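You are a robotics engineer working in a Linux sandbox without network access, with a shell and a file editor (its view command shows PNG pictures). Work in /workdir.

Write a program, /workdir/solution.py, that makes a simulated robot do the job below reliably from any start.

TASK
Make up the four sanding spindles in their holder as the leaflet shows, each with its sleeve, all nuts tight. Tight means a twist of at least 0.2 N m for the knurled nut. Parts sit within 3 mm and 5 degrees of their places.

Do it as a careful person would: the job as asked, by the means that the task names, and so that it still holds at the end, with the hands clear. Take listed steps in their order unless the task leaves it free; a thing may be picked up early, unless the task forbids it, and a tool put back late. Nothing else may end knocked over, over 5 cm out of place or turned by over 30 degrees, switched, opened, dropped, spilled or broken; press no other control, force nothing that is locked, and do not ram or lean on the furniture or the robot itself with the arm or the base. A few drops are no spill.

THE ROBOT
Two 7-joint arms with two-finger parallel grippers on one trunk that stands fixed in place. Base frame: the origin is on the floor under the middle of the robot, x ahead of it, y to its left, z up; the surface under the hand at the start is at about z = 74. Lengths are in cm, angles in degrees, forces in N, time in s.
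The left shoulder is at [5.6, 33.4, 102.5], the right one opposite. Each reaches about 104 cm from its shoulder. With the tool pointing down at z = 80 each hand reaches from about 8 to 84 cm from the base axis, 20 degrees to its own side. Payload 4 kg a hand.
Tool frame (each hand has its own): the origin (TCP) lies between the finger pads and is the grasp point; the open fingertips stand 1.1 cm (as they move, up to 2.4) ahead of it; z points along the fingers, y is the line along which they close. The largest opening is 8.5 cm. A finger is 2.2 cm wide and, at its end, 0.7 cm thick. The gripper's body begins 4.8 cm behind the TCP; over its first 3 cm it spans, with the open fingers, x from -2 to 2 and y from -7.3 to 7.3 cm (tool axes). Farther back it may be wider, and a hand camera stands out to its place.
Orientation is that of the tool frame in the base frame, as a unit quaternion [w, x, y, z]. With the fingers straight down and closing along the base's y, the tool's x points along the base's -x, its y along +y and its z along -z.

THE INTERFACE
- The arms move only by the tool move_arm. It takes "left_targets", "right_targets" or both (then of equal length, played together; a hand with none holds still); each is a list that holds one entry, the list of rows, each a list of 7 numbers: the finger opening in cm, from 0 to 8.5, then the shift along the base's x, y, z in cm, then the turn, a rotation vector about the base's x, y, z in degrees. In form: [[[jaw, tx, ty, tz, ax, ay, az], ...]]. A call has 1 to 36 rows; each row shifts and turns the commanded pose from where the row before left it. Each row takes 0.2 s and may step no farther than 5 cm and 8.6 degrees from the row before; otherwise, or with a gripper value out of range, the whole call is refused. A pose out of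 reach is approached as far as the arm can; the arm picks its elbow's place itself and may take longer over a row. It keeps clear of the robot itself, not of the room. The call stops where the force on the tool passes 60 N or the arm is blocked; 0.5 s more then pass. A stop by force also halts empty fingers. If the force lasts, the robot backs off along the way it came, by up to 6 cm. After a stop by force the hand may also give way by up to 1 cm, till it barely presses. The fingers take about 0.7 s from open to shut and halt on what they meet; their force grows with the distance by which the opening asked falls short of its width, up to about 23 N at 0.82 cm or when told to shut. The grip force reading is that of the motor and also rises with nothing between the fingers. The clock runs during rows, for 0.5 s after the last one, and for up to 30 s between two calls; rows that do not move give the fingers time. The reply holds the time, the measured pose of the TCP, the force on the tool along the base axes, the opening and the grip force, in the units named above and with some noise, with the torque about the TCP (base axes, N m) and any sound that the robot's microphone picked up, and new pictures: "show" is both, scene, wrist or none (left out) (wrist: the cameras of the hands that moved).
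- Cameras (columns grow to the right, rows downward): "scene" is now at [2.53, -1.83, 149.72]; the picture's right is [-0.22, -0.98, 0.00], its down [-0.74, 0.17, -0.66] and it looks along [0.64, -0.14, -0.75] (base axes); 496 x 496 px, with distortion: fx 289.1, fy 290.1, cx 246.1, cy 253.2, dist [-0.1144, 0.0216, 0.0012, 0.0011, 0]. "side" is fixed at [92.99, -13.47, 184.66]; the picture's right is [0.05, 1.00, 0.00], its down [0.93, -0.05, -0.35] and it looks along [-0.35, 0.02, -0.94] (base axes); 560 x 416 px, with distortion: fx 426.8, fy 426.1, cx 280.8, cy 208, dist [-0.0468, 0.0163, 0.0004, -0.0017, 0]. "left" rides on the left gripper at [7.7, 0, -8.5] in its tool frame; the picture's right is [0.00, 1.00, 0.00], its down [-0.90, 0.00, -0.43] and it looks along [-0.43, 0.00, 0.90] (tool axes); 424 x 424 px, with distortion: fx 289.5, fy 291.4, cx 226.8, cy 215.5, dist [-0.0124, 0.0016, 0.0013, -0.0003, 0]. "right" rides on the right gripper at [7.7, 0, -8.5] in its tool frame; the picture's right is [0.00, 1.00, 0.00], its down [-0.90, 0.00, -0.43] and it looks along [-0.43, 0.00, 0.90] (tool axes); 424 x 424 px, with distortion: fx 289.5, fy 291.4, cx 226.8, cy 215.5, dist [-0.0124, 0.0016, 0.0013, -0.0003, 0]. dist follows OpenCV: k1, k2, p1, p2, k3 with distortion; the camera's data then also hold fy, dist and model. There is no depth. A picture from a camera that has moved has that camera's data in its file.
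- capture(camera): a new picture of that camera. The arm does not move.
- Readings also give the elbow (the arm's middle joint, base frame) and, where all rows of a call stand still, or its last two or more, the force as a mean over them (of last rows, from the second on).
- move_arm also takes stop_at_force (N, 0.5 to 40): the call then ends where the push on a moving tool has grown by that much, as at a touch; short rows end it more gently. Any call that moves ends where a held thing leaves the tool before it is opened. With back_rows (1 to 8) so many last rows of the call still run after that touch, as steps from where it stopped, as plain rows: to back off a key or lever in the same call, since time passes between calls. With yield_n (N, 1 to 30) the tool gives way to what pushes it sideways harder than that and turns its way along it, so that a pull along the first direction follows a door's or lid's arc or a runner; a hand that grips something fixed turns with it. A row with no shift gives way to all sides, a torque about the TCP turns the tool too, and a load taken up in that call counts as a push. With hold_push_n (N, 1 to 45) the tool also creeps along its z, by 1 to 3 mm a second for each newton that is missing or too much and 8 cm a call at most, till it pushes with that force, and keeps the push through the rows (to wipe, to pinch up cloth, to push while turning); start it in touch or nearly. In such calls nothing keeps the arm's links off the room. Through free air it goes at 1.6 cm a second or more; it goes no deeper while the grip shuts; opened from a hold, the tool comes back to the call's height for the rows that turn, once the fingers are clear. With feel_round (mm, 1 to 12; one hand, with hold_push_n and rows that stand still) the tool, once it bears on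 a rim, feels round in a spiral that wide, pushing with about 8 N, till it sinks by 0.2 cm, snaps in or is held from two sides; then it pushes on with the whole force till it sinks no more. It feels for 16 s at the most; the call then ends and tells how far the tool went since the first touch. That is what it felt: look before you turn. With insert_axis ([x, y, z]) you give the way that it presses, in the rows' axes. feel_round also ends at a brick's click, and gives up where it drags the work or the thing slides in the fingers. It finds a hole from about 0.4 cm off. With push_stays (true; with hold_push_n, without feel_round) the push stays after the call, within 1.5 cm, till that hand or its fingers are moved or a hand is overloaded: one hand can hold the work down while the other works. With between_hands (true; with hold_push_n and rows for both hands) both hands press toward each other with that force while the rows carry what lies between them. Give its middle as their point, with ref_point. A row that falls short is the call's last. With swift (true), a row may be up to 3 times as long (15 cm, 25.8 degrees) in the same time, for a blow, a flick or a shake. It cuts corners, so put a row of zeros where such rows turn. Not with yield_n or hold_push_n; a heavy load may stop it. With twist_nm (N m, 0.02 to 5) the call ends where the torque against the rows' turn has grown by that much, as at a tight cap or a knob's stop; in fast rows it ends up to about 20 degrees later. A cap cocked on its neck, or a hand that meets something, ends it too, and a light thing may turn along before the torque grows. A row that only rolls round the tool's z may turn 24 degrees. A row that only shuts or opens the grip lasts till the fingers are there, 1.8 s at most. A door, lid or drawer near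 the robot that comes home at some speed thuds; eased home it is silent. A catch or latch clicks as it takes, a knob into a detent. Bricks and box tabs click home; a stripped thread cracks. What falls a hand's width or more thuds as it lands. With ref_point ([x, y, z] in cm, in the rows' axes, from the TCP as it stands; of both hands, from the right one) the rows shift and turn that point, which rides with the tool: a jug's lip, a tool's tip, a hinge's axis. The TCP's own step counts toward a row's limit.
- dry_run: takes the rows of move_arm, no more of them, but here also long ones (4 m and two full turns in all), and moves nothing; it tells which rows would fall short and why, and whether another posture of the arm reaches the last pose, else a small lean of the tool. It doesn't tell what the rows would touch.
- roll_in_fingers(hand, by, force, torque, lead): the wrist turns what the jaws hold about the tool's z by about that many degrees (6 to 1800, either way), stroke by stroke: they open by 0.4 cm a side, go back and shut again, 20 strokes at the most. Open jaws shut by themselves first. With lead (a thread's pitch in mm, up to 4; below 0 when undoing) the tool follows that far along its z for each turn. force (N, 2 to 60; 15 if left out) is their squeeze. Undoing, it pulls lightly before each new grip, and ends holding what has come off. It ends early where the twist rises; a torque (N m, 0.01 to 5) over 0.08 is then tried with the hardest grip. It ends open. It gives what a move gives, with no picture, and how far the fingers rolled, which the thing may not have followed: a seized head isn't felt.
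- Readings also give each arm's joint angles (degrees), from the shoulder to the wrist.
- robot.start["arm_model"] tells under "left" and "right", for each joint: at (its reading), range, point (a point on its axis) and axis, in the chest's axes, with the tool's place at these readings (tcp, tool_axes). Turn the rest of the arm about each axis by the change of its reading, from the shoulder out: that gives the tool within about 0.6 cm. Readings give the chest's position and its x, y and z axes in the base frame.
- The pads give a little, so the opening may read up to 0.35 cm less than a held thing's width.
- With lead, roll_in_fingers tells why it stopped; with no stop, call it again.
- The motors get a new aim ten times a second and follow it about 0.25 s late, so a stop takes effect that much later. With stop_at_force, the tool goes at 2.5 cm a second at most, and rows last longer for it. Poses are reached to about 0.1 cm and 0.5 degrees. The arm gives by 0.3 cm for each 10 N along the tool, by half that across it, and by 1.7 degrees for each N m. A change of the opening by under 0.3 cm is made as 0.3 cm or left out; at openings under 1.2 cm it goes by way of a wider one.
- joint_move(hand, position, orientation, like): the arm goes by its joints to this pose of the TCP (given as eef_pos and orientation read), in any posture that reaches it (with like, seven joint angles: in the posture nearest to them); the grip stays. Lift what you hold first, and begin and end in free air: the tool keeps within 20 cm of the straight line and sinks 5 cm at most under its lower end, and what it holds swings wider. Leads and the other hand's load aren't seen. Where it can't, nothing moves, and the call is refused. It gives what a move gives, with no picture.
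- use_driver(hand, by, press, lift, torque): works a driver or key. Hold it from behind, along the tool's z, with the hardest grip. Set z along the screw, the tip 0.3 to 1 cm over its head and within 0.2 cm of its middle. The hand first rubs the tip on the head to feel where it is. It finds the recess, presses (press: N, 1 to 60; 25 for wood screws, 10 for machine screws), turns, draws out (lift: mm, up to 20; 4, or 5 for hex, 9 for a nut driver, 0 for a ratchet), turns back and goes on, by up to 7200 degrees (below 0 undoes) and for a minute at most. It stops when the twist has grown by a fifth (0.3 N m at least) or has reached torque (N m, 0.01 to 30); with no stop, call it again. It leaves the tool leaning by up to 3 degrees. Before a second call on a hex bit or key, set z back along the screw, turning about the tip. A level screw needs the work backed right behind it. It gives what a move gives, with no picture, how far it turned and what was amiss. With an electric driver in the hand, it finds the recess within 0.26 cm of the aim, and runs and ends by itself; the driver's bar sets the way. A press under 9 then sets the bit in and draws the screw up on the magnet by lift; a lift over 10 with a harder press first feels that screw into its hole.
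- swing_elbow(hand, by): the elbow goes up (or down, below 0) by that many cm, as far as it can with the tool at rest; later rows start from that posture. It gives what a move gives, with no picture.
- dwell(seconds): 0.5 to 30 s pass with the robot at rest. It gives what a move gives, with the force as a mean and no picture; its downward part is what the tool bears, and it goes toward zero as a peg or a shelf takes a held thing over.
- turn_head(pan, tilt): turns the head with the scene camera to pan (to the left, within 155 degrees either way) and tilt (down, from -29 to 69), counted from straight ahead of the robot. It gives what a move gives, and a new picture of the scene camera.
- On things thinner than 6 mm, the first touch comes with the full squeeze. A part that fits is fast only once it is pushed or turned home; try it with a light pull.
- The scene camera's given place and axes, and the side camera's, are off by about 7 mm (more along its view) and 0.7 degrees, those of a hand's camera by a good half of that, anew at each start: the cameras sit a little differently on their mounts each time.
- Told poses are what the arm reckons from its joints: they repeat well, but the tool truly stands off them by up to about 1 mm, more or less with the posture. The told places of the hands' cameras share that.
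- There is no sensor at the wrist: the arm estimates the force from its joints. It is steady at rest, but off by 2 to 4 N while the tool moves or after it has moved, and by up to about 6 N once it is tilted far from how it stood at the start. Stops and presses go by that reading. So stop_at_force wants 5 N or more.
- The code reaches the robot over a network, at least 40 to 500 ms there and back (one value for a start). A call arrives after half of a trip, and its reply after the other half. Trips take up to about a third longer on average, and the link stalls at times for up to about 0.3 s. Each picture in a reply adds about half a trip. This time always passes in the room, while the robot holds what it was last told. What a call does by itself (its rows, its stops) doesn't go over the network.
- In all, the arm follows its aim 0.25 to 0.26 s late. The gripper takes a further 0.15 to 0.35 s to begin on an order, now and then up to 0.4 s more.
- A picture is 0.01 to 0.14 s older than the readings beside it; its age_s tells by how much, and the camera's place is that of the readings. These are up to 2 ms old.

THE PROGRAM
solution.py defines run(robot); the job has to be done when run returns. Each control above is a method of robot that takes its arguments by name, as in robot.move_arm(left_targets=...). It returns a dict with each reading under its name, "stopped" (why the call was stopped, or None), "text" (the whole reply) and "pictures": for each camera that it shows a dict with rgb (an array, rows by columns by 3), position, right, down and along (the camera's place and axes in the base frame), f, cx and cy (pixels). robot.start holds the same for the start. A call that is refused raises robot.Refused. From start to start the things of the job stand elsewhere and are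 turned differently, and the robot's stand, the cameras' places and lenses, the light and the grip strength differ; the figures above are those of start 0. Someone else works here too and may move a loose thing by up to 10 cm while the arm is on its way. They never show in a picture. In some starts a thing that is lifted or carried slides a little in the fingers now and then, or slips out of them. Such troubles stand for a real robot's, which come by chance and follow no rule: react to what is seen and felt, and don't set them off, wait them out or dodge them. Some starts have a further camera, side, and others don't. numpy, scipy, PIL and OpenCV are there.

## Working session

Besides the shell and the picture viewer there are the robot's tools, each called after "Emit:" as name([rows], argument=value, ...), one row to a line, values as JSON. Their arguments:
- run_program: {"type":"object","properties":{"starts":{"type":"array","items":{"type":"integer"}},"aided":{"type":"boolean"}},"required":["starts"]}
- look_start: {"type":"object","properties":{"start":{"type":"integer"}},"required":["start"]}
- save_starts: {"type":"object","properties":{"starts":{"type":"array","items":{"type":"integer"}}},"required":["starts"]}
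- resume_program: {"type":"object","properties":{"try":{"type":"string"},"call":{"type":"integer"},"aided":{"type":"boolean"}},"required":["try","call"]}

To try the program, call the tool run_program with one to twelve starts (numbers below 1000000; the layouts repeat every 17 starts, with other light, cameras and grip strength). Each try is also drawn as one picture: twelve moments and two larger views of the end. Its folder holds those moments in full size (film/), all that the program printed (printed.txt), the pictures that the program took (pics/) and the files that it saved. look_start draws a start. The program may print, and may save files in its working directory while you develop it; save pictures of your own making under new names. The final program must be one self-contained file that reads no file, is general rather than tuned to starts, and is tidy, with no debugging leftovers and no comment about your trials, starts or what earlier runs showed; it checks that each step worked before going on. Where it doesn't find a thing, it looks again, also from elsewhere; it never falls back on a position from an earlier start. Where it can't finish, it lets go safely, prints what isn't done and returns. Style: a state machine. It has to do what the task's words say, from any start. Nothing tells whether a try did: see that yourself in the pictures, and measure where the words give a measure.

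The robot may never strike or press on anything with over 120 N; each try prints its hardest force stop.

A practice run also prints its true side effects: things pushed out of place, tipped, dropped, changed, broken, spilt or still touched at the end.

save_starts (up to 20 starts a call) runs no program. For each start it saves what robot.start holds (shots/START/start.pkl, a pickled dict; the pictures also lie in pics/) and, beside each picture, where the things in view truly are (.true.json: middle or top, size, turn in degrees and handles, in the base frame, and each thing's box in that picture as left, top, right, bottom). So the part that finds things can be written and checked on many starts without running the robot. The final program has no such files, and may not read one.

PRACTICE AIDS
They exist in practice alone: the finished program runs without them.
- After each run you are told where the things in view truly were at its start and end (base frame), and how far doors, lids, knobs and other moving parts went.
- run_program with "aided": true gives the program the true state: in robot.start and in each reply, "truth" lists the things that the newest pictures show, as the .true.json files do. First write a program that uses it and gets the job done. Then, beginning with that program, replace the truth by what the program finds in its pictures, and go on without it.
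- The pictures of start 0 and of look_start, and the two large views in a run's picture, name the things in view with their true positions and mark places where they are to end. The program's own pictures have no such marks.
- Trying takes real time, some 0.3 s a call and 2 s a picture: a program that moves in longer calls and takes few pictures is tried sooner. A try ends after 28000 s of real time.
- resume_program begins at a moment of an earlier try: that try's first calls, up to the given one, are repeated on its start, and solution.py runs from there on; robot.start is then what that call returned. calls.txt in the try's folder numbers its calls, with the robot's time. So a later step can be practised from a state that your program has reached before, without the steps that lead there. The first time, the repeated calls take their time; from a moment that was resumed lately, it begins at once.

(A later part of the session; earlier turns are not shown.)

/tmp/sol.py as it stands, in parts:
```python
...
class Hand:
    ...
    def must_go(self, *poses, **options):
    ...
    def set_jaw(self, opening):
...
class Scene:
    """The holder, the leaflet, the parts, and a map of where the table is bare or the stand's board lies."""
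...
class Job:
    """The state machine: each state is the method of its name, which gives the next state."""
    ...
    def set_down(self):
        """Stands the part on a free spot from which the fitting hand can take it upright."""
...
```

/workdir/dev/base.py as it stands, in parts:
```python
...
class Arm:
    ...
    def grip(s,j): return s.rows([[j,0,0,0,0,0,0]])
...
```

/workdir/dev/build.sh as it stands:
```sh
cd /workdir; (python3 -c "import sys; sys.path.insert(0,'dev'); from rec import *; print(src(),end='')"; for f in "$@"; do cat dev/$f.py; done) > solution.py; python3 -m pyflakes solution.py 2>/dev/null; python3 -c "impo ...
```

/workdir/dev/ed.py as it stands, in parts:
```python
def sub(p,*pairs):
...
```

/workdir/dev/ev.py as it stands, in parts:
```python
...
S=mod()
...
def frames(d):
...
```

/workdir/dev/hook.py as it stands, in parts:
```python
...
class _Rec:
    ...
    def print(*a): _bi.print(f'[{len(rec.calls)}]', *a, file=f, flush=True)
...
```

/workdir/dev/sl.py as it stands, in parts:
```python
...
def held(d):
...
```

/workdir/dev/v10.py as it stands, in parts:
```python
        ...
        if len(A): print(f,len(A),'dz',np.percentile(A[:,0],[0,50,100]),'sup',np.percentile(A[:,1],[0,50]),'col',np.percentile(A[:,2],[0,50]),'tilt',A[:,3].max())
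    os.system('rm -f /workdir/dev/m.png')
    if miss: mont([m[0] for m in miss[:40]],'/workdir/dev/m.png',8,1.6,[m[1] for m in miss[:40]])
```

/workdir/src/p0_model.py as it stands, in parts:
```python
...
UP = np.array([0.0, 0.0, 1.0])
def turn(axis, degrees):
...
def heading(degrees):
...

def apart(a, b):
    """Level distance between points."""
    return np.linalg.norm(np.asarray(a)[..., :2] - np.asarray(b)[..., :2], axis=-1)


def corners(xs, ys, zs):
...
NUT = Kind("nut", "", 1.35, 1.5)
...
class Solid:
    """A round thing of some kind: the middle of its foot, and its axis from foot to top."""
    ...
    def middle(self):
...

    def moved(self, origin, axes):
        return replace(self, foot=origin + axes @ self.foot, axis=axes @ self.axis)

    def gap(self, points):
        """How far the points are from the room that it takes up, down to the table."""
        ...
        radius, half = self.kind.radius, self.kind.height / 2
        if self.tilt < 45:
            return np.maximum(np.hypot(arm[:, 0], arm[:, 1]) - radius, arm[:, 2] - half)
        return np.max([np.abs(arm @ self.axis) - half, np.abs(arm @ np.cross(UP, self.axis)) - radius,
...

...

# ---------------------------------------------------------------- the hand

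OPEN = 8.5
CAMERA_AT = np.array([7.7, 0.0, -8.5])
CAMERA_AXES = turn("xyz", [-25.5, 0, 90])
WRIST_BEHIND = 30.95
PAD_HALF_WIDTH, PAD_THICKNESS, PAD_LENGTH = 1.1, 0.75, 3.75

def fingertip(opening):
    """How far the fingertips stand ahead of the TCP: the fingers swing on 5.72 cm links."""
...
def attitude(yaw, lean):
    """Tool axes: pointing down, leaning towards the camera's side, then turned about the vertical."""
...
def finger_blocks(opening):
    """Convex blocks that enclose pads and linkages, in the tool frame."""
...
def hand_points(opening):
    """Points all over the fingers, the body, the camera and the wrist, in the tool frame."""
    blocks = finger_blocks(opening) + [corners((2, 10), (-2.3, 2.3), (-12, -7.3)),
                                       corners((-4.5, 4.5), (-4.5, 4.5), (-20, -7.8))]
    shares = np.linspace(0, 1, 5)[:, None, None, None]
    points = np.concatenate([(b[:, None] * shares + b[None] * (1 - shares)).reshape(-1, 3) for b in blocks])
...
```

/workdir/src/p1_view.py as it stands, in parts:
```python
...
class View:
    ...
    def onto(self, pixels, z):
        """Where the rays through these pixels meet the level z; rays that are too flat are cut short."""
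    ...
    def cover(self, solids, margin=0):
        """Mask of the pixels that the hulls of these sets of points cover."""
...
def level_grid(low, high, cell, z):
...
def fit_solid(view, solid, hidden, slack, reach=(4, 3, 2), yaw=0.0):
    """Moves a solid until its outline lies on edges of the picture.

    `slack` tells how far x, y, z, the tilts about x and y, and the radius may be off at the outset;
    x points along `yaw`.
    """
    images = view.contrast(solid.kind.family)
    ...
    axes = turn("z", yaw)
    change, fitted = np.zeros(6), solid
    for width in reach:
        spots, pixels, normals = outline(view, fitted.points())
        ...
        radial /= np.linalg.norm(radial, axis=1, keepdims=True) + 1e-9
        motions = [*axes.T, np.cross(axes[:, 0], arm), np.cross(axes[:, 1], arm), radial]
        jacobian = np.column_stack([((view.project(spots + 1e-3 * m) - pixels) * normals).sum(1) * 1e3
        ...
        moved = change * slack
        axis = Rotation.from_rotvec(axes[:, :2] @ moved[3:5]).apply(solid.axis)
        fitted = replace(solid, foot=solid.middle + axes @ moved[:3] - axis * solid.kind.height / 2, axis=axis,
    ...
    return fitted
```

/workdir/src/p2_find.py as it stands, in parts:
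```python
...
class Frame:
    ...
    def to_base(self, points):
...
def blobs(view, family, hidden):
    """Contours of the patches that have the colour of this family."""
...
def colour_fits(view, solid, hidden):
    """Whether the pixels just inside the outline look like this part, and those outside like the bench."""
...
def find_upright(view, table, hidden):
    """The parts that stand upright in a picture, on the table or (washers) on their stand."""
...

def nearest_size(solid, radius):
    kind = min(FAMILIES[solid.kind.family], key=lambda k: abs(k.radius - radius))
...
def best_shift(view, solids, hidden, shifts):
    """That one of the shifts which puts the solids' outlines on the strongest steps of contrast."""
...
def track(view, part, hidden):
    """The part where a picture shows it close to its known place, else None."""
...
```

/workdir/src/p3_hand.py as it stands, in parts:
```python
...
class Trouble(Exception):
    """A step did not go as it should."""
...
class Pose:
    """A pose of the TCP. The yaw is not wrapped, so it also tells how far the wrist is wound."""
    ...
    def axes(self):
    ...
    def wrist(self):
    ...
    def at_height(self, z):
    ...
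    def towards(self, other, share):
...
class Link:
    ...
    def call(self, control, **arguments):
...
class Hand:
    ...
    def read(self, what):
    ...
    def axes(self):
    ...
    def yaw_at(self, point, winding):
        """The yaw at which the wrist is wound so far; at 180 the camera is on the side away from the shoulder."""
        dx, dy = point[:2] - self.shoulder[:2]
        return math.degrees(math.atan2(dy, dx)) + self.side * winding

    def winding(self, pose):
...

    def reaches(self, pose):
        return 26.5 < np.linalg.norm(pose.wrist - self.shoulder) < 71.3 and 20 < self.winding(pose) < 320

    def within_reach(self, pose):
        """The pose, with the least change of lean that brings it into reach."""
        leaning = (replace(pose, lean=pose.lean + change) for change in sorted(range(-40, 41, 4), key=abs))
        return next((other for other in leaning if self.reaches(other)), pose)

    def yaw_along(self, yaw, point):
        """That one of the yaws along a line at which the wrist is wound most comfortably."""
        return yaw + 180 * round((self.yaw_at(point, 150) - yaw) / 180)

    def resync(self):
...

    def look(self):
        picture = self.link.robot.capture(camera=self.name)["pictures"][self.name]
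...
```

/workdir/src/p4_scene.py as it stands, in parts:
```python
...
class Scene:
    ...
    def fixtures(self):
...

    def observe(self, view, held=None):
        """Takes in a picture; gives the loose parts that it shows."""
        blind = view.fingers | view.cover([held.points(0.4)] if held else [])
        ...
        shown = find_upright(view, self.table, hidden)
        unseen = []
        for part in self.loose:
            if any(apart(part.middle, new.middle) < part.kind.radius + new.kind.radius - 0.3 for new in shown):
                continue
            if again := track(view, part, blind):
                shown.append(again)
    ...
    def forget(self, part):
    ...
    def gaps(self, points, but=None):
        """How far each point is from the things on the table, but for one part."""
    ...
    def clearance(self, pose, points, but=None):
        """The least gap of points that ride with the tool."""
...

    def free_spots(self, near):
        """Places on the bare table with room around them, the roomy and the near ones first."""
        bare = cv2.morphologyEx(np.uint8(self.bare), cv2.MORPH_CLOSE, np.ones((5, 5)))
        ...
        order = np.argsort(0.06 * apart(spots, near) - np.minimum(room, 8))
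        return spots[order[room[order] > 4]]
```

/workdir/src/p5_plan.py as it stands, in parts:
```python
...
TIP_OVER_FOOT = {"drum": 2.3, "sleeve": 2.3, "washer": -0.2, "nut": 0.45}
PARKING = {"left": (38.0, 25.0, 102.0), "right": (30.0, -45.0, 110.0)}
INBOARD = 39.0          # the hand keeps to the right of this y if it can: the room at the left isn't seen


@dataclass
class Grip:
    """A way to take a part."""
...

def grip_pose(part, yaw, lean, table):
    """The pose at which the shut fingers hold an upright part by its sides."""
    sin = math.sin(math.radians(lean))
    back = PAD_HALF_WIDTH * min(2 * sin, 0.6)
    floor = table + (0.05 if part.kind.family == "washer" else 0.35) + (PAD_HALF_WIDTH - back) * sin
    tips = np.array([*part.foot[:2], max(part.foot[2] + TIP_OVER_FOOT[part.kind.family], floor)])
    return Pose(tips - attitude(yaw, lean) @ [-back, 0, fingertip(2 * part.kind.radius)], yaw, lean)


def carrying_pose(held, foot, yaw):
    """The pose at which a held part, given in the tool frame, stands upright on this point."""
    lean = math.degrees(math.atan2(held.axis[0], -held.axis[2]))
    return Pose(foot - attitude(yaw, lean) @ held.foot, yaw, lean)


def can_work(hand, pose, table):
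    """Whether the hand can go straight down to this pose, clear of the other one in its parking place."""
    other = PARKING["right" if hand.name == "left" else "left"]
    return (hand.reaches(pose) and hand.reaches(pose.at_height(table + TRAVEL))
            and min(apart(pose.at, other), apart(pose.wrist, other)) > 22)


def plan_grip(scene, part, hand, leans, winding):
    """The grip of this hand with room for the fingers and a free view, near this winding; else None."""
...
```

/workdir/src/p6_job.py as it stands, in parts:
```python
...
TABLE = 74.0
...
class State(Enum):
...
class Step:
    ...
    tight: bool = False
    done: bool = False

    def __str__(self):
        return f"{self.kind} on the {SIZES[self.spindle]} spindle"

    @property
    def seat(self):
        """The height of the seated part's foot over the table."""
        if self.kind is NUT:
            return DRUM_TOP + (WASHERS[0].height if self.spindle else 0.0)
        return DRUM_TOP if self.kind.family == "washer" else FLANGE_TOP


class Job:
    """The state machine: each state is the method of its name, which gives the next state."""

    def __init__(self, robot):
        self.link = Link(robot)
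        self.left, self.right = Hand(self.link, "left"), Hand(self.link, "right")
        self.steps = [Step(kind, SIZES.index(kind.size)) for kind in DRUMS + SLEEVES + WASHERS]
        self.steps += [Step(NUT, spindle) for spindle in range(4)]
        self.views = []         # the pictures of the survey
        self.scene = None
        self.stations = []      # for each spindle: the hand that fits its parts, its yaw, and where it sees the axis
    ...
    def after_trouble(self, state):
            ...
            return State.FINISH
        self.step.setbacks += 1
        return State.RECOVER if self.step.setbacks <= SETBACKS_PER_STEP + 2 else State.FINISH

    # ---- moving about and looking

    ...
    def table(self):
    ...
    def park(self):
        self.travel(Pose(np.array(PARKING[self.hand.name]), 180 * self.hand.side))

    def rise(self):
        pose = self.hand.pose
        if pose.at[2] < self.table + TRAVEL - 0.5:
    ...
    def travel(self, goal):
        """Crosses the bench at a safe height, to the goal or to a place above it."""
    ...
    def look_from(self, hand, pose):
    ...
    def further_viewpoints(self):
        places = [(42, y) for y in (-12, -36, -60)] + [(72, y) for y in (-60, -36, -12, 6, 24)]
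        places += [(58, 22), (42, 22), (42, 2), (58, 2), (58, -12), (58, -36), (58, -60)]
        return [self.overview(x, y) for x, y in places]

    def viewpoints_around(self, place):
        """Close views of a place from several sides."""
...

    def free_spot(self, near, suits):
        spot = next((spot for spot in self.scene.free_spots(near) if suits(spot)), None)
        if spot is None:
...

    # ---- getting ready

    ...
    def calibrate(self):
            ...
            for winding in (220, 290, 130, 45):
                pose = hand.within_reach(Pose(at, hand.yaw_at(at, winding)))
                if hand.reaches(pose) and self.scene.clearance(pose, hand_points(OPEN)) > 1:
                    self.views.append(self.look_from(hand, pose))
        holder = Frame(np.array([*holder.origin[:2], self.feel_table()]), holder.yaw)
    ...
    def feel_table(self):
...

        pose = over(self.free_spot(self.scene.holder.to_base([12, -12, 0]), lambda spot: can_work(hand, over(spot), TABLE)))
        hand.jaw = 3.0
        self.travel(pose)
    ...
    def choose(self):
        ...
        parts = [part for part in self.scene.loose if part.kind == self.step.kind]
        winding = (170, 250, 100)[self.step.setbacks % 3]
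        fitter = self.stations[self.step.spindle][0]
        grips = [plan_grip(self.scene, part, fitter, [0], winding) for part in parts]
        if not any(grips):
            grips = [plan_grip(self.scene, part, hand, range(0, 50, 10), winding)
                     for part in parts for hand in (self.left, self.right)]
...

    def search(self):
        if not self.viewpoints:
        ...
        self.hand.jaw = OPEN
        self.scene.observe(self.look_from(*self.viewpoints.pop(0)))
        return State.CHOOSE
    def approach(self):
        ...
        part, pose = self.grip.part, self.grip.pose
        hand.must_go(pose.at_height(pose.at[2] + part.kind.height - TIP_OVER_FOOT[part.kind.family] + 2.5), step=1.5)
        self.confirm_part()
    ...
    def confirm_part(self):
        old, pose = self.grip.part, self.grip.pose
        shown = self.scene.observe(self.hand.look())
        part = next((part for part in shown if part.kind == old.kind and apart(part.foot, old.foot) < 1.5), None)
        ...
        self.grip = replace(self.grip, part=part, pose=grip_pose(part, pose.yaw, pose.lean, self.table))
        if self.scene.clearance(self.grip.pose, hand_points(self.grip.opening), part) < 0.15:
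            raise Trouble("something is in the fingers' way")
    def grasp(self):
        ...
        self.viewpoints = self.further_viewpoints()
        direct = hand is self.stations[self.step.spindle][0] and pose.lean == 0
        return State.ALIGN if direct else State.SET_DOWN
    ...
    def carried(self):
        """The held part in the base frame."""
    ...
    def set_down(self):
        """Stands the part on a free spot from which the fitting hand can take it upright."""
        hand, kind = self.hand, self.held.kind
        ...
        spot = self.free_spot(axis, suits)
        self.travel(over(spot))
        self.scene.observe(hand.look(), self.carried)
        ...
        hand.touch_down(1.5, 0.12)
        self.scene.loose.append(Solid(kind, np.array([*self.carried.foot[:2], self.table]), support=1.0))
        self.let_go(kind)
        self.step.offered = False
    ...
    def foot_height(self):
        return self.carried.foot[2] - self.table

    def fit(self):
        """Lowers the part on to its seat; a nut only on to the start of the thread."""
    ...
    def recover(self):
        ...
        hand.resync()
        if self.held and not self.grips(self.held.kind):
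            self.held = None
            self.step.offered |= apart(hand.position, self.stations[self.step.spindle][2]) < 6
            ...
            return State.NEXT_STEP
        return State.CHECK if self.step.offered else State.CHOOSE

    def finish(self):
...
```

```bash
cd /workdir; cp -r src dev/src_v10; cat > /tmp/e1.py <<'E'
import sys; sys.path.insert(0,'/workdir/dev')
from ed import sub
sub('p0_model.py',
('''    def moved(self, origin, axes):''','''    @property
    def lying(self):
        return 45 < self.tilt < 135

    @property
    def upright(self):
        return self.tilt <= 45

    @property
    def half_height(self):
        """How high its middle is over what it rests on."""
        return self.kind.radius if self.lying else self.kind.height / 2

    @property
    def bottom(self):
        return self.middle - self.half_height * UP

    def moved(self, origin, axes):'''),
('        if self.tilt < 45:\n','        if not self.lying:\n'),
('''

# ---------------------------------------------------------------- the hand
''','''

def resting(kind, spot, axis):
    """A part at rest on a spot: upright, lying or upside down, as the axis suggests. Only a nut has a top."""
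    if abs(axis[2]) < 0.7:
        axis = heading(bearing(axis))
        return Solid(kind, spot + kind.radius * UP - axis * kind.height / 2, axis)
    return Solid(kind, spot + kind.height * UP, -UP) if kind is NUT and axis[2] < 0 else Solid(kind, spot)


# ---------------------------------------------------------------- the hand
'''),
('''def apart(a, b):''','''def bearing(vector):
    return math.degrees(math.atan2(vector[1], vector[0]))


def apart(a, b):'''),
('WRIST_BEHIND = 30.95\n','UPPER_ARM, FOREARM, WRIST_BEHIND = 42.05, 31.45, 30.95\n'),
(('    blocks = finger_blocks(opening) + [','    shares ='),'''    blocks = finger_blocks(opening) + [corners((2, 10.8), (-3.2, 3.2), (-12.5, -6.6)),
                                       corners((-4.5, 4.5), (-4.5, 4.5), (-20, -7.8)),
                                       corners((-6, 6), (-6, 6), (-37, -20))]
'''))
sub('p1_view.py',
('''    x points along `yaw`.
''','''    x points along `yaw`. With x along a lying solid, the first tilt is its turn on the table.
'''),
('''    change, fitted = np.zeros(6), solid
''','''    hinges = np.array([np.cross(axes[:, 1], solid.axis), axes[:, 1]])
    change, fitted = np.zeros(6), solid
'''),
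('np.cross(axes[:, 0], arm), np.cross(axes[:, 1], arm), radial]','np.cross(hinges[0], arm), np.cross(hinges[1], arm), radial]'),
('Rotation.from_rotvec(axes[:, :2] @ moved[3:5])','Rotation.from_rotvec(moved[3:5] @ hinges)'))
sub('p2_find.py',
('''def nearest_size(solid, radius):''','''def find_lying(view, kind, table, hidden):
    """The parts of this kind that lie on their sides on the table."""
    found, size = [], math.hypot(2 * kind.radius, kind.height)
    shifts = level_grid((-0.9, -0.9), (1, 1), 0.15, 0).reshape(-1, 3)
    for contour in blobs(view, kind.family, hidden):
        shape = view.onto(contour, table + kind.radius)
        (x, y), sides, _ = cv2.minAreaRect(np.float32(shape[:, :2]))
        spot = np.array([x, y, table])
        if (not 0.6 * size < math.hypot(*sides) < 2 * size or apart(spot, view.eye) > 1.5 * (view.eye[2] - table)
                or any(apart(spot, other.middle) < size / 2 for other in found)):
            continue
        fits = []
        for yaw in range(0, 360 if kind is NUT else 180, 15):
            guess = resting(kind, spot, heading(yaw))
            guess = replace(guess, foot=guess.foot + best_shift(view, [guess], hidden, shifts))
            fits.append(fit_solid(view, guess, hidden, (0.3, 0.3, 0, 6, 0, 0.05), yaw=yaw))
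        best = max(fits, key=lambda fit: fit.support * fit.visible)
        if best.support > 0.75 and best.visible > 0.7 and colour_fits(view, best, hidden):
            found.append(best)
    return found


def nearest_size(solid, radius):'''))
sub('p3_hand.py',
('''        dx, dy = point[:2] - self.shoulder[:2]
        return math.degrees(math.atan2(dy, dx)) + self.side * winding
''','''        return bearing(point - self.shoulder) + self.side * winding
'''),
(('    def reaches(self, pose):','    def within_reach'),'''    def reaches(self, pose):
        """Whether the arm takes this pose elbow up, clear of its joints' ends and of a straight shoulder or wrist."""
        line = pose.wrist - self.shoulder
        span = np.linalg.norm(line)
        if not (26.5 < span < 71.3 and 20 < self.winding(pose) < 320):
            return False
        rise = math.asin(line[2] / span) + math.acos((UPPER_ARM ** 2 + span ** 2 - FOREARM ** 2) / (2 * UPPER_ARM * span))
        forearm = line - UPPER_ARM * (math.cos(rise) * heading(bearing(line)) + math.sin(rise) * UP)
        bend = math.acos(np.clip(forearm @ pose.axes[:, 2] / FOREARM, -1, 1))
        return math.degrees(rise) < 86 and 20 < math.degrees(bend) < 112

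'''),
('''    def look(self):''','''    def unwind_shoulder(self):
        """Leaves the mirrored posture of the shoulder, in which the arm can't reach inwards."""
        first, second, third, *rest = self.read("joint angles")
        if abs(first) > 80 and abs(third) > 80:
            self.link.call("joint_move", hand=self.name, position=self.read("eef_pos"), orientation=self.read("orientation"),
                           like=[first - math.copysign(180, first), -second, third - math.copysign(180, third), *rest])
            self.resync()

    def look(self):'''))
sub('p4_scene.py',
('''    def observe(self, view, held=None):
        """Takes in a picture; gives the loose parts that it shows."""''','''    def observe(self, view, held=None, sought=None):
        """Takes in a picture; gives the loose parts that it shows, those of the sought kind even if they lie."""'''),
('''        unseen = []
''','''        if sought and sought.family != "washer":
            shown += find_lying(view, sought, self.table, hidden | view.cover([part.points() for part in shown], 2))
        unseen = []
'''),
('if again := track(view, part, blind):','if again := track(view, part, blind) or track(view, part, hidden):'))
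sub('p5_plan.py',
('"right": (30.0, -45.0, 110.0)}','"right": (33.0, -56.0, 102.0)}'),
('''isn't seen
''','''isn't seen
TURNING_LEAN = -30      # a fallen part taken at this lean is set down a quarter turn further
'''),
(('def grip_pose(','def can_work'),'''def grip_pose(part, yaw, lean, table):
    """The pose at which the shut fingers hold a part by its sides; the yaw follows a part that lies."""
    sin = math.sin(math.radians(lean))
    if part.upright:
        back = PAD_HALF_WIDTH * min(2 * sin, 0.6)
        floor = table + (0.05 if part.kind.family == "washer" else 0.35) + (PAD_HALF_WIDTH - back) * sin
        tips = np.array([*part.foot[:2], max(part.foot[2] + TIP_OVER_FOOT[part.kind.family], floor)])
    else:
        if part.lying:
            yaw += (bearing(part.axis) - yaw + 90) % 180 - 90
        back, tips = 0.0, part.bottom + max(part.half_height - 1.0, 0.2 + PAD_HALF_WIDTH * abs(sin)) * UP
        if lean < 0:    # the pads must clear the table after the turn, too
            tips = tips + min(0.3, (part.kind.height / 2 if part.lying else part.kind.radius) - 1.15) * heading(yaw)
    return Pose(tips - attitude(yaw, lean) @ [-back, 0, fingertip(2 * part.kind.radius)], yaw, lean)


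def carrying_pose(held, spot, yaw):
    """The pose at which a held part, given in the tool frame, rests on a spot, as upright as the lean allows."""
    lean = (math.degrees(math.atan2(held.axis[0], -held.axis[2])) + 20) % 90 - 20
    return Pose(spot - held.moved(0, attitude(yaw, lean)).bottom, yaw, lean)


'''),
(('def plan_grip(',''),'''def grip_poses(part, hand, table, direct):
    """Poses in which to take a part, each with the cost of the moves that it entails.

    A direct grip puts an upright part straight on its spindle, or turns a fallen one the right way.
    """
    yaws = [hand.yaw_at(part.middle, winding) for winding in range(25, 320, 90 if part.lying else 10)]
    for lean in [0 if part.upright else TURNING_LEAN] if direct else range(0, 50, 10):
        for yaw in yaws:
            pose = grip_pose(part, yaw, lean, table)
            if not (direct and part.kind is NUT and part.lying and part.axis @ heading(pose.yaw) > 0):
                yield pose, (0 if direct else DETOUR + lean / 20) + ((hand.winding(pose) - 170) / 150) ** 2


def plan_grip(scene, part, hand, direct, failed=()):
    """The best grip of this hand, with room for the fingers and a free view, unlike those that failed; else None."""
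    grips = []
    for spare, penalty in ((1.6, 0), (0.9, 1)):
        opening = 2 * part.kind.radius + spare
        points = hand_points(opening)
        for pose, cost in grip_poses(part, hand, scene.table, direct):
            if can_work(hand, pose, scene.table) and (room := scene.clearance(pose, points, part)) > 0.35:
                eyes = pose.at + pose.axes @ CAMERA_AT + np.outer([0, 6], UP)
                rays = np.linspace([part.middle + UP] * 2, eyes, 30).reshape(-1, 3)
                sight = scene.gaps(rays, part).min() - part.kind.radius
                outboard = (pose.at + points @ pose.axes.T)[:, 1].max() - INBOARD
                repeats = sum(old.hand is hand and apart(old.pose.at, pose.at) < 2 and abs(old.pose.yaw - pose.yaw) < 45
                              for old in failed)
                cost += penalty + 2 * max(0, 1.5 - room) + max(0, -sight) + max(0, outboard) + 2 * repeats
                grips.append(Grip(hand, part, pose, opening, cost))
        if any(grip.cost < DETOUR for grip in grips):
            break
    return min(grips, key=lambda grip: grip.cost, default=None)


def plan_route(scene, hand, start, end):
    """Waypoints between two poses at the height of travel; they draw back where reach or room is short."""
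    points = hand_points(OPEN)[::3]

    def drawn_back(pose):
        at = hand.shoulder + min(apart(pose.at, hand.shoulder), 44) * heading(bearing(pose.at - hand.shoulder))
        return Pose(np.array([*at[:2], pose.at[2]]), pose.yaw)

    def passable(route):
        poses = [a.towards(b, share) for a, b in zip([start] + route, route) for share in np.linspace(0.1, 0.9, 12)]
        return all(hand.reaches(pose) and scene.clearance(pose, points) > 0.5 for pose in poses)

    routes = [end], [drawn_back(start), end], [drawn_back(end), end], [drawn_back(start), drawn_back(end), end]
    return next((route for route in routes if passable(route)), routes[-1])
'''),
('TURNING_LEAN = -30 ','DETOUR = 2.5            # the cost of setting a part down and taking it anew\nTURNING_LEAN = -30 '))
sub('p6_job.py',
('''    done: bool = False
''','''    done: bool = False
    failed: list = field(default_factory=list)      # the grips that did not get hold of a part
'''),
('''        self.step.setbacks += 1
        return State.RECOVER''','''        self.step.setbacks += 1
        if state in (State.APPROACH, State.GRASP):
            self.step.failed.append(self.grip)
        return State.RECOVER'''),
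('''180 * self.hand.side))

''','''180 * self.hand.side))
        self.hand.unwind_shoulder()

'''),
(('        places = [(42, y)','        return [self.overview'),'''        places = [(48, y) for y in (-12, -36, -60)] + [(72, y) for y in (-60, -36, -12, 6, 24)]
        places += [(58, 22), (48, 22), (48, 2), (58, 2), (58, -12), (58, -36), (58, -60)]
'''),
('''                pose = hand.within_reach(Pose(at, hand.yaw_at(at, winding)))
                if hand.reaches(pose) and self.scene.clearance(pose, hand_points(OPEN)) > 1:
''','''                pose = hand.within_reach(Pose(at, hand.yaw_at(at, winding)))
                if hand.reaches(pose) and abs(pose.lean) < 25 and self.scene.clearance(pose, hand_points(OPEN)) > 1:
'''),
(('        winding = (170, 250, 100)','        if not any(grips):\n            return State.SEARCH'),'''        grips = [plan_grip(self.scene, part, self.taker(part), True, self.step.failed) for part in parts]
        if not any(grip and grip.cost < DETOUR for grip in grips):
            grips += [plan_grip(self.scene, part, hand, False, self.step.failed)
                      for part in parts for hand in (self.left, self.right)]
'''),
('''    def search(self):''','''    def taker(self, part):
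        """The hand that puts an upright part on its spindle, or that turns a fallen one."""
        return self.stations[self.step.spindle][0] if part.upright else self.right

    def search(self):'''),
('self.scene.observe(self.look_from(*self.viewpoints.pop(0)))','self.scene.observe(self.look_from(*self.viewpoints.pop(0)), sought=self.step.kind)'),
('''pose.at_height(pose.at[2] + part.kind.height - TIP_OVER_FOOT[part.kind.family] + 2.5), step=1.5)''',
 '''pose.at_height(part.middle[2] + part.half_height + fingertip(hand.jaw) + 2.7), step=1.5)'''),
(('        shown = self.scene.observe(self.hand.look())','        if self.scene.clearance(self.grip.pose'),'''        shown = self.scene.observe(self.hand.look(), sought=old.kind)
        part = next((part for part in shown if part.kind == old.kind and apart(part.middle, old.middle) < 1.5
                     and (part.axis @ old.axis if old.kind is NUT else abs(part.axis @ old.axis)) > 0.9), None)
        if part is None:
            self.scene.forget(old)
            self.viewpoints = self.viewpoints_around(old.middle) + self.further_viewpoints()
            raise Trouble("the part is not as it was seen")
        self.grip = replace(self.grip, part=part, pose=grip_pose(part, pose.yaw, pose.lean, self.table))
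'''),
('direct = hand is self.stations[self.step.spindle][0] and pose.lean == 0','direct = part.upright and hand is self.taker(part) and pose.lean == 0'),
(('        """Stands the part on a free spot','        self.travel(over(spot))'),'''        """Sets the part on a free spot where it can be taken directly; a fallen one gets its quarter turn."""
        hand, kind = self.hand, self.held.kind
        points = hand_points(2 * kind.radius + 1.6)
        steep = carrying_pose(self.held, np.zeros(3), 0).lean > 45

        def over(spot):
            return carrying_pose(self.held, spot, hand.yaw_at(spot, winding))

        def placed(spot):
            return resting(kind, spot, over(spot).axes @ self.held.axis)

        def suits(spot):
            pose, part = over(spot), placed(spot)
            return (can_work(hand, pose, self.table) and abs(pose.wrist[1] + 15) < 45
                    and apart(spot, PARKING["left"]) > 25 and apart(spot, self.taker(part).shoulder) < 64
                    and self.scene.clearance(pose, points) > 1.5
                    and (grip := plan_grip(self.scene, part, self.taker(part), True)) and grip.cost < 1)

        for winding in (100, 80) if steep else (180, 100, 260):
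            if (spot := self.scene.free_spot(self.stations[self.step.spindle][2], suits)) is not None:
                break
        else:
            raise Trouble("no free place on the table")
'''),
('''        self.scene.loose.append(Solid(kind, np.array([*self.carried.foot[:2], self.table]), support=1.0))
''','''        self.scene.loose.append(replace(placed(spot), support=1.0))
'''),
('return self.carried.foot[2] - self.table','return self.carried.bottom[2] - self.table'),
(('    def free_spot(self, near, suits):','    # ---- getting ready'),''),
('''        pose = over(self.free_spot(self.scene.holder.to_base([12, -12, 0]), lambda spot: can_work(hand, over(spot), TABLE)))
''','''        spot = self.scene.free_spot(self.scene.holder.to_base([12, -12, 0]), lambda spot: can_work(hand, over(spot), TABLE))
        if spot is None:
            raise Trouble("no free place on the table")
        pose = over(spot)
'''),
('''        if self.held and not self.grips(self.held.kind):
''','''        lost = self.held and not self.grips(self.held.kind)
        if lost:
'''),
('        return State.CHECK if self.step.offered else State.CHOOSE\n','        return State.CHECK if self.step.offered else State.SEARCH if lost else State.CHOOSE\n'),
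)
sub('p4_scene.py',
('''    def free_spots(self, near):
        """Places on the bare table with room around them, the roomy and the near ones first."""''','''    def free_spot(self, near, suits):
        """A roomy and near place on the bare table that suits, else None."""'''),
('        return spots[order[room[order] > 4]]','        return next(filter(suits, spots[order[room[order] > 4]]), None)'))
E
python3 /tmp/e1.py && sh dev/build.sh trace hook
cat > dev/ly.py <<'E'
from ev import *
import time
d=glob.glob('/workdir/runs/010_start17')[0]
for v,sc in frames(d):
    if not 105<v.i<200: continue
    hid=v.fingers|v.cover(sc.fixtures(),1); up=S.find_upright(v,sc.table,hid); hid2=hid|v.cover([p.points() for p in up],2)
    t=time.time(); o=[]
    for k in S.DRUMS+S.SLEEVES+[S.NUT]:
        o+=[f'{p.kind} {p.middle} y{S.bearing(p.axis):.0f} s{p.support:.2f} v{p.visible:.2f}' for p in S.find_lying(v,k,sc.table,hid2)]
    print(v.i,'%.1fs'%(time.time()-t),o,[f'{s.kind} {s.middle}' for s in v.T if s.t['tilt']>20])
E
python3 dev/ly.py
```

```text
1554 solution.py
110 1.2s ['medium drum [ 68.21 -56.93  75.96] y97 s1.00 v1.00'] ['medium drum [ 68.2 -57.   75.9]']
112 2.6s ['medium drum [ 68.24 -56.93  75.96] y98 s1.00 v1.00'] ['medium drum [ 68.2 -57.   75.9]']
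115 2.0s ['medium drum [ 68.17 -56.97  75.96] y98 s0.99 v1.00'] ['medium drum [ 68.2 -57.   75.9]']
118 0.7s [] ['medium drum [ 68.2 -57.   75.9]']
121 0.3s ['medium drum [ 68.11 -56.91  75.96] y98 s1.00 v1.00'] ['medium drum [ 68.2 -57.   75.9]']
123 3.1s ['medium drum [ 68.06 -56.95  75.96] y97 s0.86 v1.00'] ['medium drum [ 68.2 -57.   75.9]']
126 1.6s ['medium drum [ 68.16 -56.9   75.96] y98 s1.00 v1.00'] ['medium drum [ 68.2 -57.   75.9]']
128 1.9s [] ['medium drum [ 68.2 -57.   75.9]']
131 1.7s [] ['medium drum [ 68.2 -57.   75.9]']
137 2.1s [] ['medium drum [ 68.2 -57.   75.9]']
139 0.7s [] ['medium drum [ 68.2 -57.   75.9]']
141 0.3s [] ['medium drum [ 68.2 -57.   75.9]']
143 0.2s [] ['medium drum [ 68.2 -57.   75.9]']
145 1.4s [] ['medium drum [ 68.2 -57.   75.9]']
147 1.3s [] ['medium drum [ 68.2 -57.   75.9]']
153 1.9s [] ['medium drum [ 68.2 -57.   75.9]']
155 0.7s ['medium drum [ 68.15 -56.9   75.96] y97 s1.00 v1.00'] ['medium drum [ 68.2 -57.   75.9]']
157 2.3s ['medium drum [ 68.14 -56.9   75.96] y98 s1.00 v1.00'] ['medium drum [ 68.2 -57.   75.9]']
159 0.4s [] ['medium drum [ 68.2 -57.   75.9]']
161 0.1s [] ['medium drum [ 68.2 -57.   75.9]']
169 1.7s [] ['medium drum [ 68.2 -57.   75.9]']
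173 1.3s [] ['medium drum [ 68.2 -57.   75.9]']
181 0.2s [] ['medium drum [ 68.2 -57.   75.9]']
183 1.1s [] ['medium drum [ 68.2 -57.   75.9]']
185 0.3s [] ['medium drum [ 68.2 -57.   75.9]']
190 0.5s [] ['medium drum [ 68.2 -57.   75.9]']
194 0.3s [] ['medium drum [ 68.2 -57.   75.9]']
```

```bash
cd /workdir; cat > dev/exp1.py <<'E'

# ---- experiment: tip parts over on purpose, stand them up again, skip the mounting
import random as _rd
_init = Job.__init__
def _i(self, robot):
    _init(self, robot); _rd.seed(int(robot.start['left_eef_pos'][0]*100))
    self.steps = [s for s in self.steps if s.kind.family != 'washer']; self.steps = self.steps[7:9] + self.steps[:7]
Job.__init__ = _i
def _align(self):
    st = self.step; st.n = getattr(st, 'n', 0) + 1; hand = self.hand
    if st.n > (3 if st.kind is NUT else 1):
        Job.set_down(self); st.done = True; return State.NEXT_STEP
    for _ in range(50):
        lean, w = _rd.choice([(80, 100), (80, 265), (80, 85)] if st.kind is NUT else [(65, 100), (65, 265), (65, 75), (65, 120), (-52, 100), (-52, 180), (-52, 250), (-52, 140)])
        po = lambda s: Pose(s + 7.5 * UP, hand.yaw_at(s, w), lean)
        spot = self.scene.free_spot(np.array([_rd.uniform(42, 70), _rd.uniform(-50, 0), 74]), lambda s: can_work(hand, po(s), self.table) and abs(po(s).wrist[1] + 20) < 40 and -55 < s[1] < 5 and s[0] > 42 and self.scene.clearance(po(s), hand_points(OPEN)) > 1.5)
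        if spot is not None: break
    self.travel(po(spot)); hand.must_go(po(spot)); hand.set_jaw(OPEN); st.setbacks = 0
    raise Trouble(f'dropped on purpose at {spot} lean {lean} w {w}')
Job.align = _align
_obs = Scene.observe
def _o(self, view, held=None, sought=None):
    r = _obs(self, view, held, sought)
    if sought: print('   sees', [f'{p.middle} a{p.axis} s{p.support:.2f}' for p in r if p.kind == sought])
    return r
Scene.observe = _o
E
sh dev/build.sh trace exp1 hook
```

```text
1580 solution.py
```

Emit:
run_program(starts=[17,29], aided=true)

```text
start 17: the program ran to its end; ended at 143 s after 86 calls; force stops 0; side effects: sp nut3 is still touched; picture: runs/011_start17/film.png
truly, at the start (base frame, cm): thin sanding sleeve middle [52.8, -11.8, 76.5], turned 155.0 degrees; small sanding sleeve middle [63.2, -38.7, 76.5], turned -38.0 degrees; small rubber drum middle [55.6, -63.7, 76.5], turned -25.0 degrees; small washer middle [64.1, 24.6, 76.3], turned -92.0 degrees; medium sanding sleeve middle [73.1, -28.2, 76.5], turned 171.0 degrees; medium rubber drum middle [68.9, -62.1, 76.5], turned -45.0 degrees; medium washer middle [63.9, 18.8, 76.3], turned -92.0 degrees; large sanding sleeve middle [48.2, -26.0, 76.5], turned -55.0 degrees; large rubber drum middle [73.1, -36.5, 76.5], turned -57.0 degrees; large washer middle [64.3, 30.9, 76.3], turned -92.0 degrees; knurled nut middle [72.0, -20.8, 74.7], turned -12.0 degrees; knurled nut middle [78.3, 15.3, 74.7], turned 112.0 degrees; knurled nut middle [52.6, 29.6, 74.7], turned 155.0 degrees; knurled nut middle [44.9, 3.3, 74.7], turned 26.0 degrees; washer stand middle [64.0, 22.4, 75.4], turned -92.0 degrees
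truly, at the end (base frame, cm): thin sanding sleeve middle [52.8, -11.8, 76.5], turned 155.0 degrees; small sanding sleeve middle [63.2, -38.7, 76.5], turned -38.0 degrees; small rubber drum middle [55.6, -63.7, 76.5], turned -25.0 degrees; small washer middle [64.1, 24.6, 76.3], turned -92.0 degrees; medium sanding sleeve middle [73.1, -28.2, 76.5], turned 171.0 degrees; medium rubber drum middle [68.9, -62.1, 76.5], turned -45.0 degrees; medium washer middle [63.9, 18.8, 76.3], turned -92.0 degrees; large sanding sleeve middle [48.2, -26.0, 76.5], turned -55.0 degrees; large rubber drum middle [73.1, -36.5, 76.5], turned -57.0 degrees; large washer middle [64.3, 30.9, 76.3], turned -92.0 degrees; knurled nut middle [72.0, -20.8, 74.7], turned -12.0 degrees; knurled nut middle [78.3, 15.3, 74.7], turned 112.0 degrees; knurled nut middle [52.6, 29.6, 74.7], turned 155.0 degrees; knurled nut middle [44.8, 3.3, 74.8], turned 26.0 degrees; washer stand middle [64.0, 22.4, 75.4], turned -92.0 degrees
"solution.py", line 1576, in run
    _run(rec)
    ~~~~^^^^^
  File "solution.py", line 1498, in run
    Job(robot).run()
    ~~~~~~~~~~~~~~^^
  File "solution.py", line 1063, in run
    state = getattr(self, state.name.lower())()
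  File "solution.py", line 1545, in _align
    self.travel(po(spot)); hand.must_go(po(spot)); hand.set_jaw(OPEN); st.setbacks = 0
                ~~^^^^^^
  File "solution.py", line 1542, in <lambda>
    po = lambda s: Pose(s + 7.5 * UP, hand.yaw_at(s, w), lean)
                        ~~^~~~~~~~~~
TypeError: unsupported operand type(s) for +: 'NoneType' and 'float'

start 29: the program ran to its end; ended at 1102 s after 636 calls; force stops 0; side effects: none; picture: runs/011_start29/film.png
truly, at the start (base frame, cm): thin sanding sleeve middle [73.1, 1.4, 76.5], turned -75.0 degrees; small sanding sleeve middle [57.5, -75.0, 76.5], turned -177.0 degrees; small rubber drum middle [69.8, -65.2, 76.5], turned -78.0 degrees; small washer middle [66.0, 10.4, 76.3], turned -89.0 degrees; medium sanding sleeve middle [72.7, -44.6, 76.5], turned 94.0 degrees; medium rubber drum middle [48.6, -46.5, 76.5], turned 134.0 degrees; medium washer middle [66.1, 4.6, 76.3], turned -89.0 degrees; large sanding sleeve middle [73.2, -24.9, 76.5], turned -177.0 degrees; large rubber drum middle [58.3, -58.6, 76.5], turned 97.0 degrees; large washer middle [65.9, 16.7, 76.3], turned -89.0 degrees; knurled nut middle [60.4, 8.2, 74.7], turned -179.0 degrees; knurled nut middle [74.2, -5.7, 74.7], turned 97.0 degrees; knurled nut middle [38.8, -9.7, 74.7], turned -172.0 degrees; knurled nut middle [52.2, -13.8, 74.7], turned -101.0 degrees; washer stand middle [66.0, 8.2, 75.4], turned -89.0 degrees
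truly, at the end (base frame, cm): thin sanding sleeve middle [53.0, -3.9, 76.5], turned -30.0 degrees; small sanding sleeve middle [57.5, -75.0, 76.5], turned -177.0 degrees; small rubber drum middle [69.8, -65.2, 76.5], turned -78.0 degrees; small washer middle [66.0, 10.4, 76.3], turned -89.0 degrees; medium sanding sleeve middle [38.9, -32.0, 76.5], turned -33.0 degrees; medium rubber drum middle [49.0, -31.9, 76.5], turned -54.0 degrees; medium washer middle [66.1, 4.6, 76.3], turned -89.0 degrees; large sanding sleeve middle [53.0, -54.0, 76.5], turned -81.0 degrees; large rubber drum middle [49.1, -41.9, 76.5], turned 133.0 degrees; large washer middle [65.9, 16.7, 76.3], turned -89.0 degrees; knurled nut middle [37.5, -3.5, 74.7], turned 175.0 degrees; knurled nut middle [45.2, -16.0, 75.3], turned -107.0 degrees; knurled nut middle [49.4, -26.8, 74.7], turned -136.0 degrees; knurled nut middle [46.4, -17.9, 74.7], turned 58.0 degrees; washer stand middle [66.0, 8.2, 75.4], turned -89.0 degrees
```

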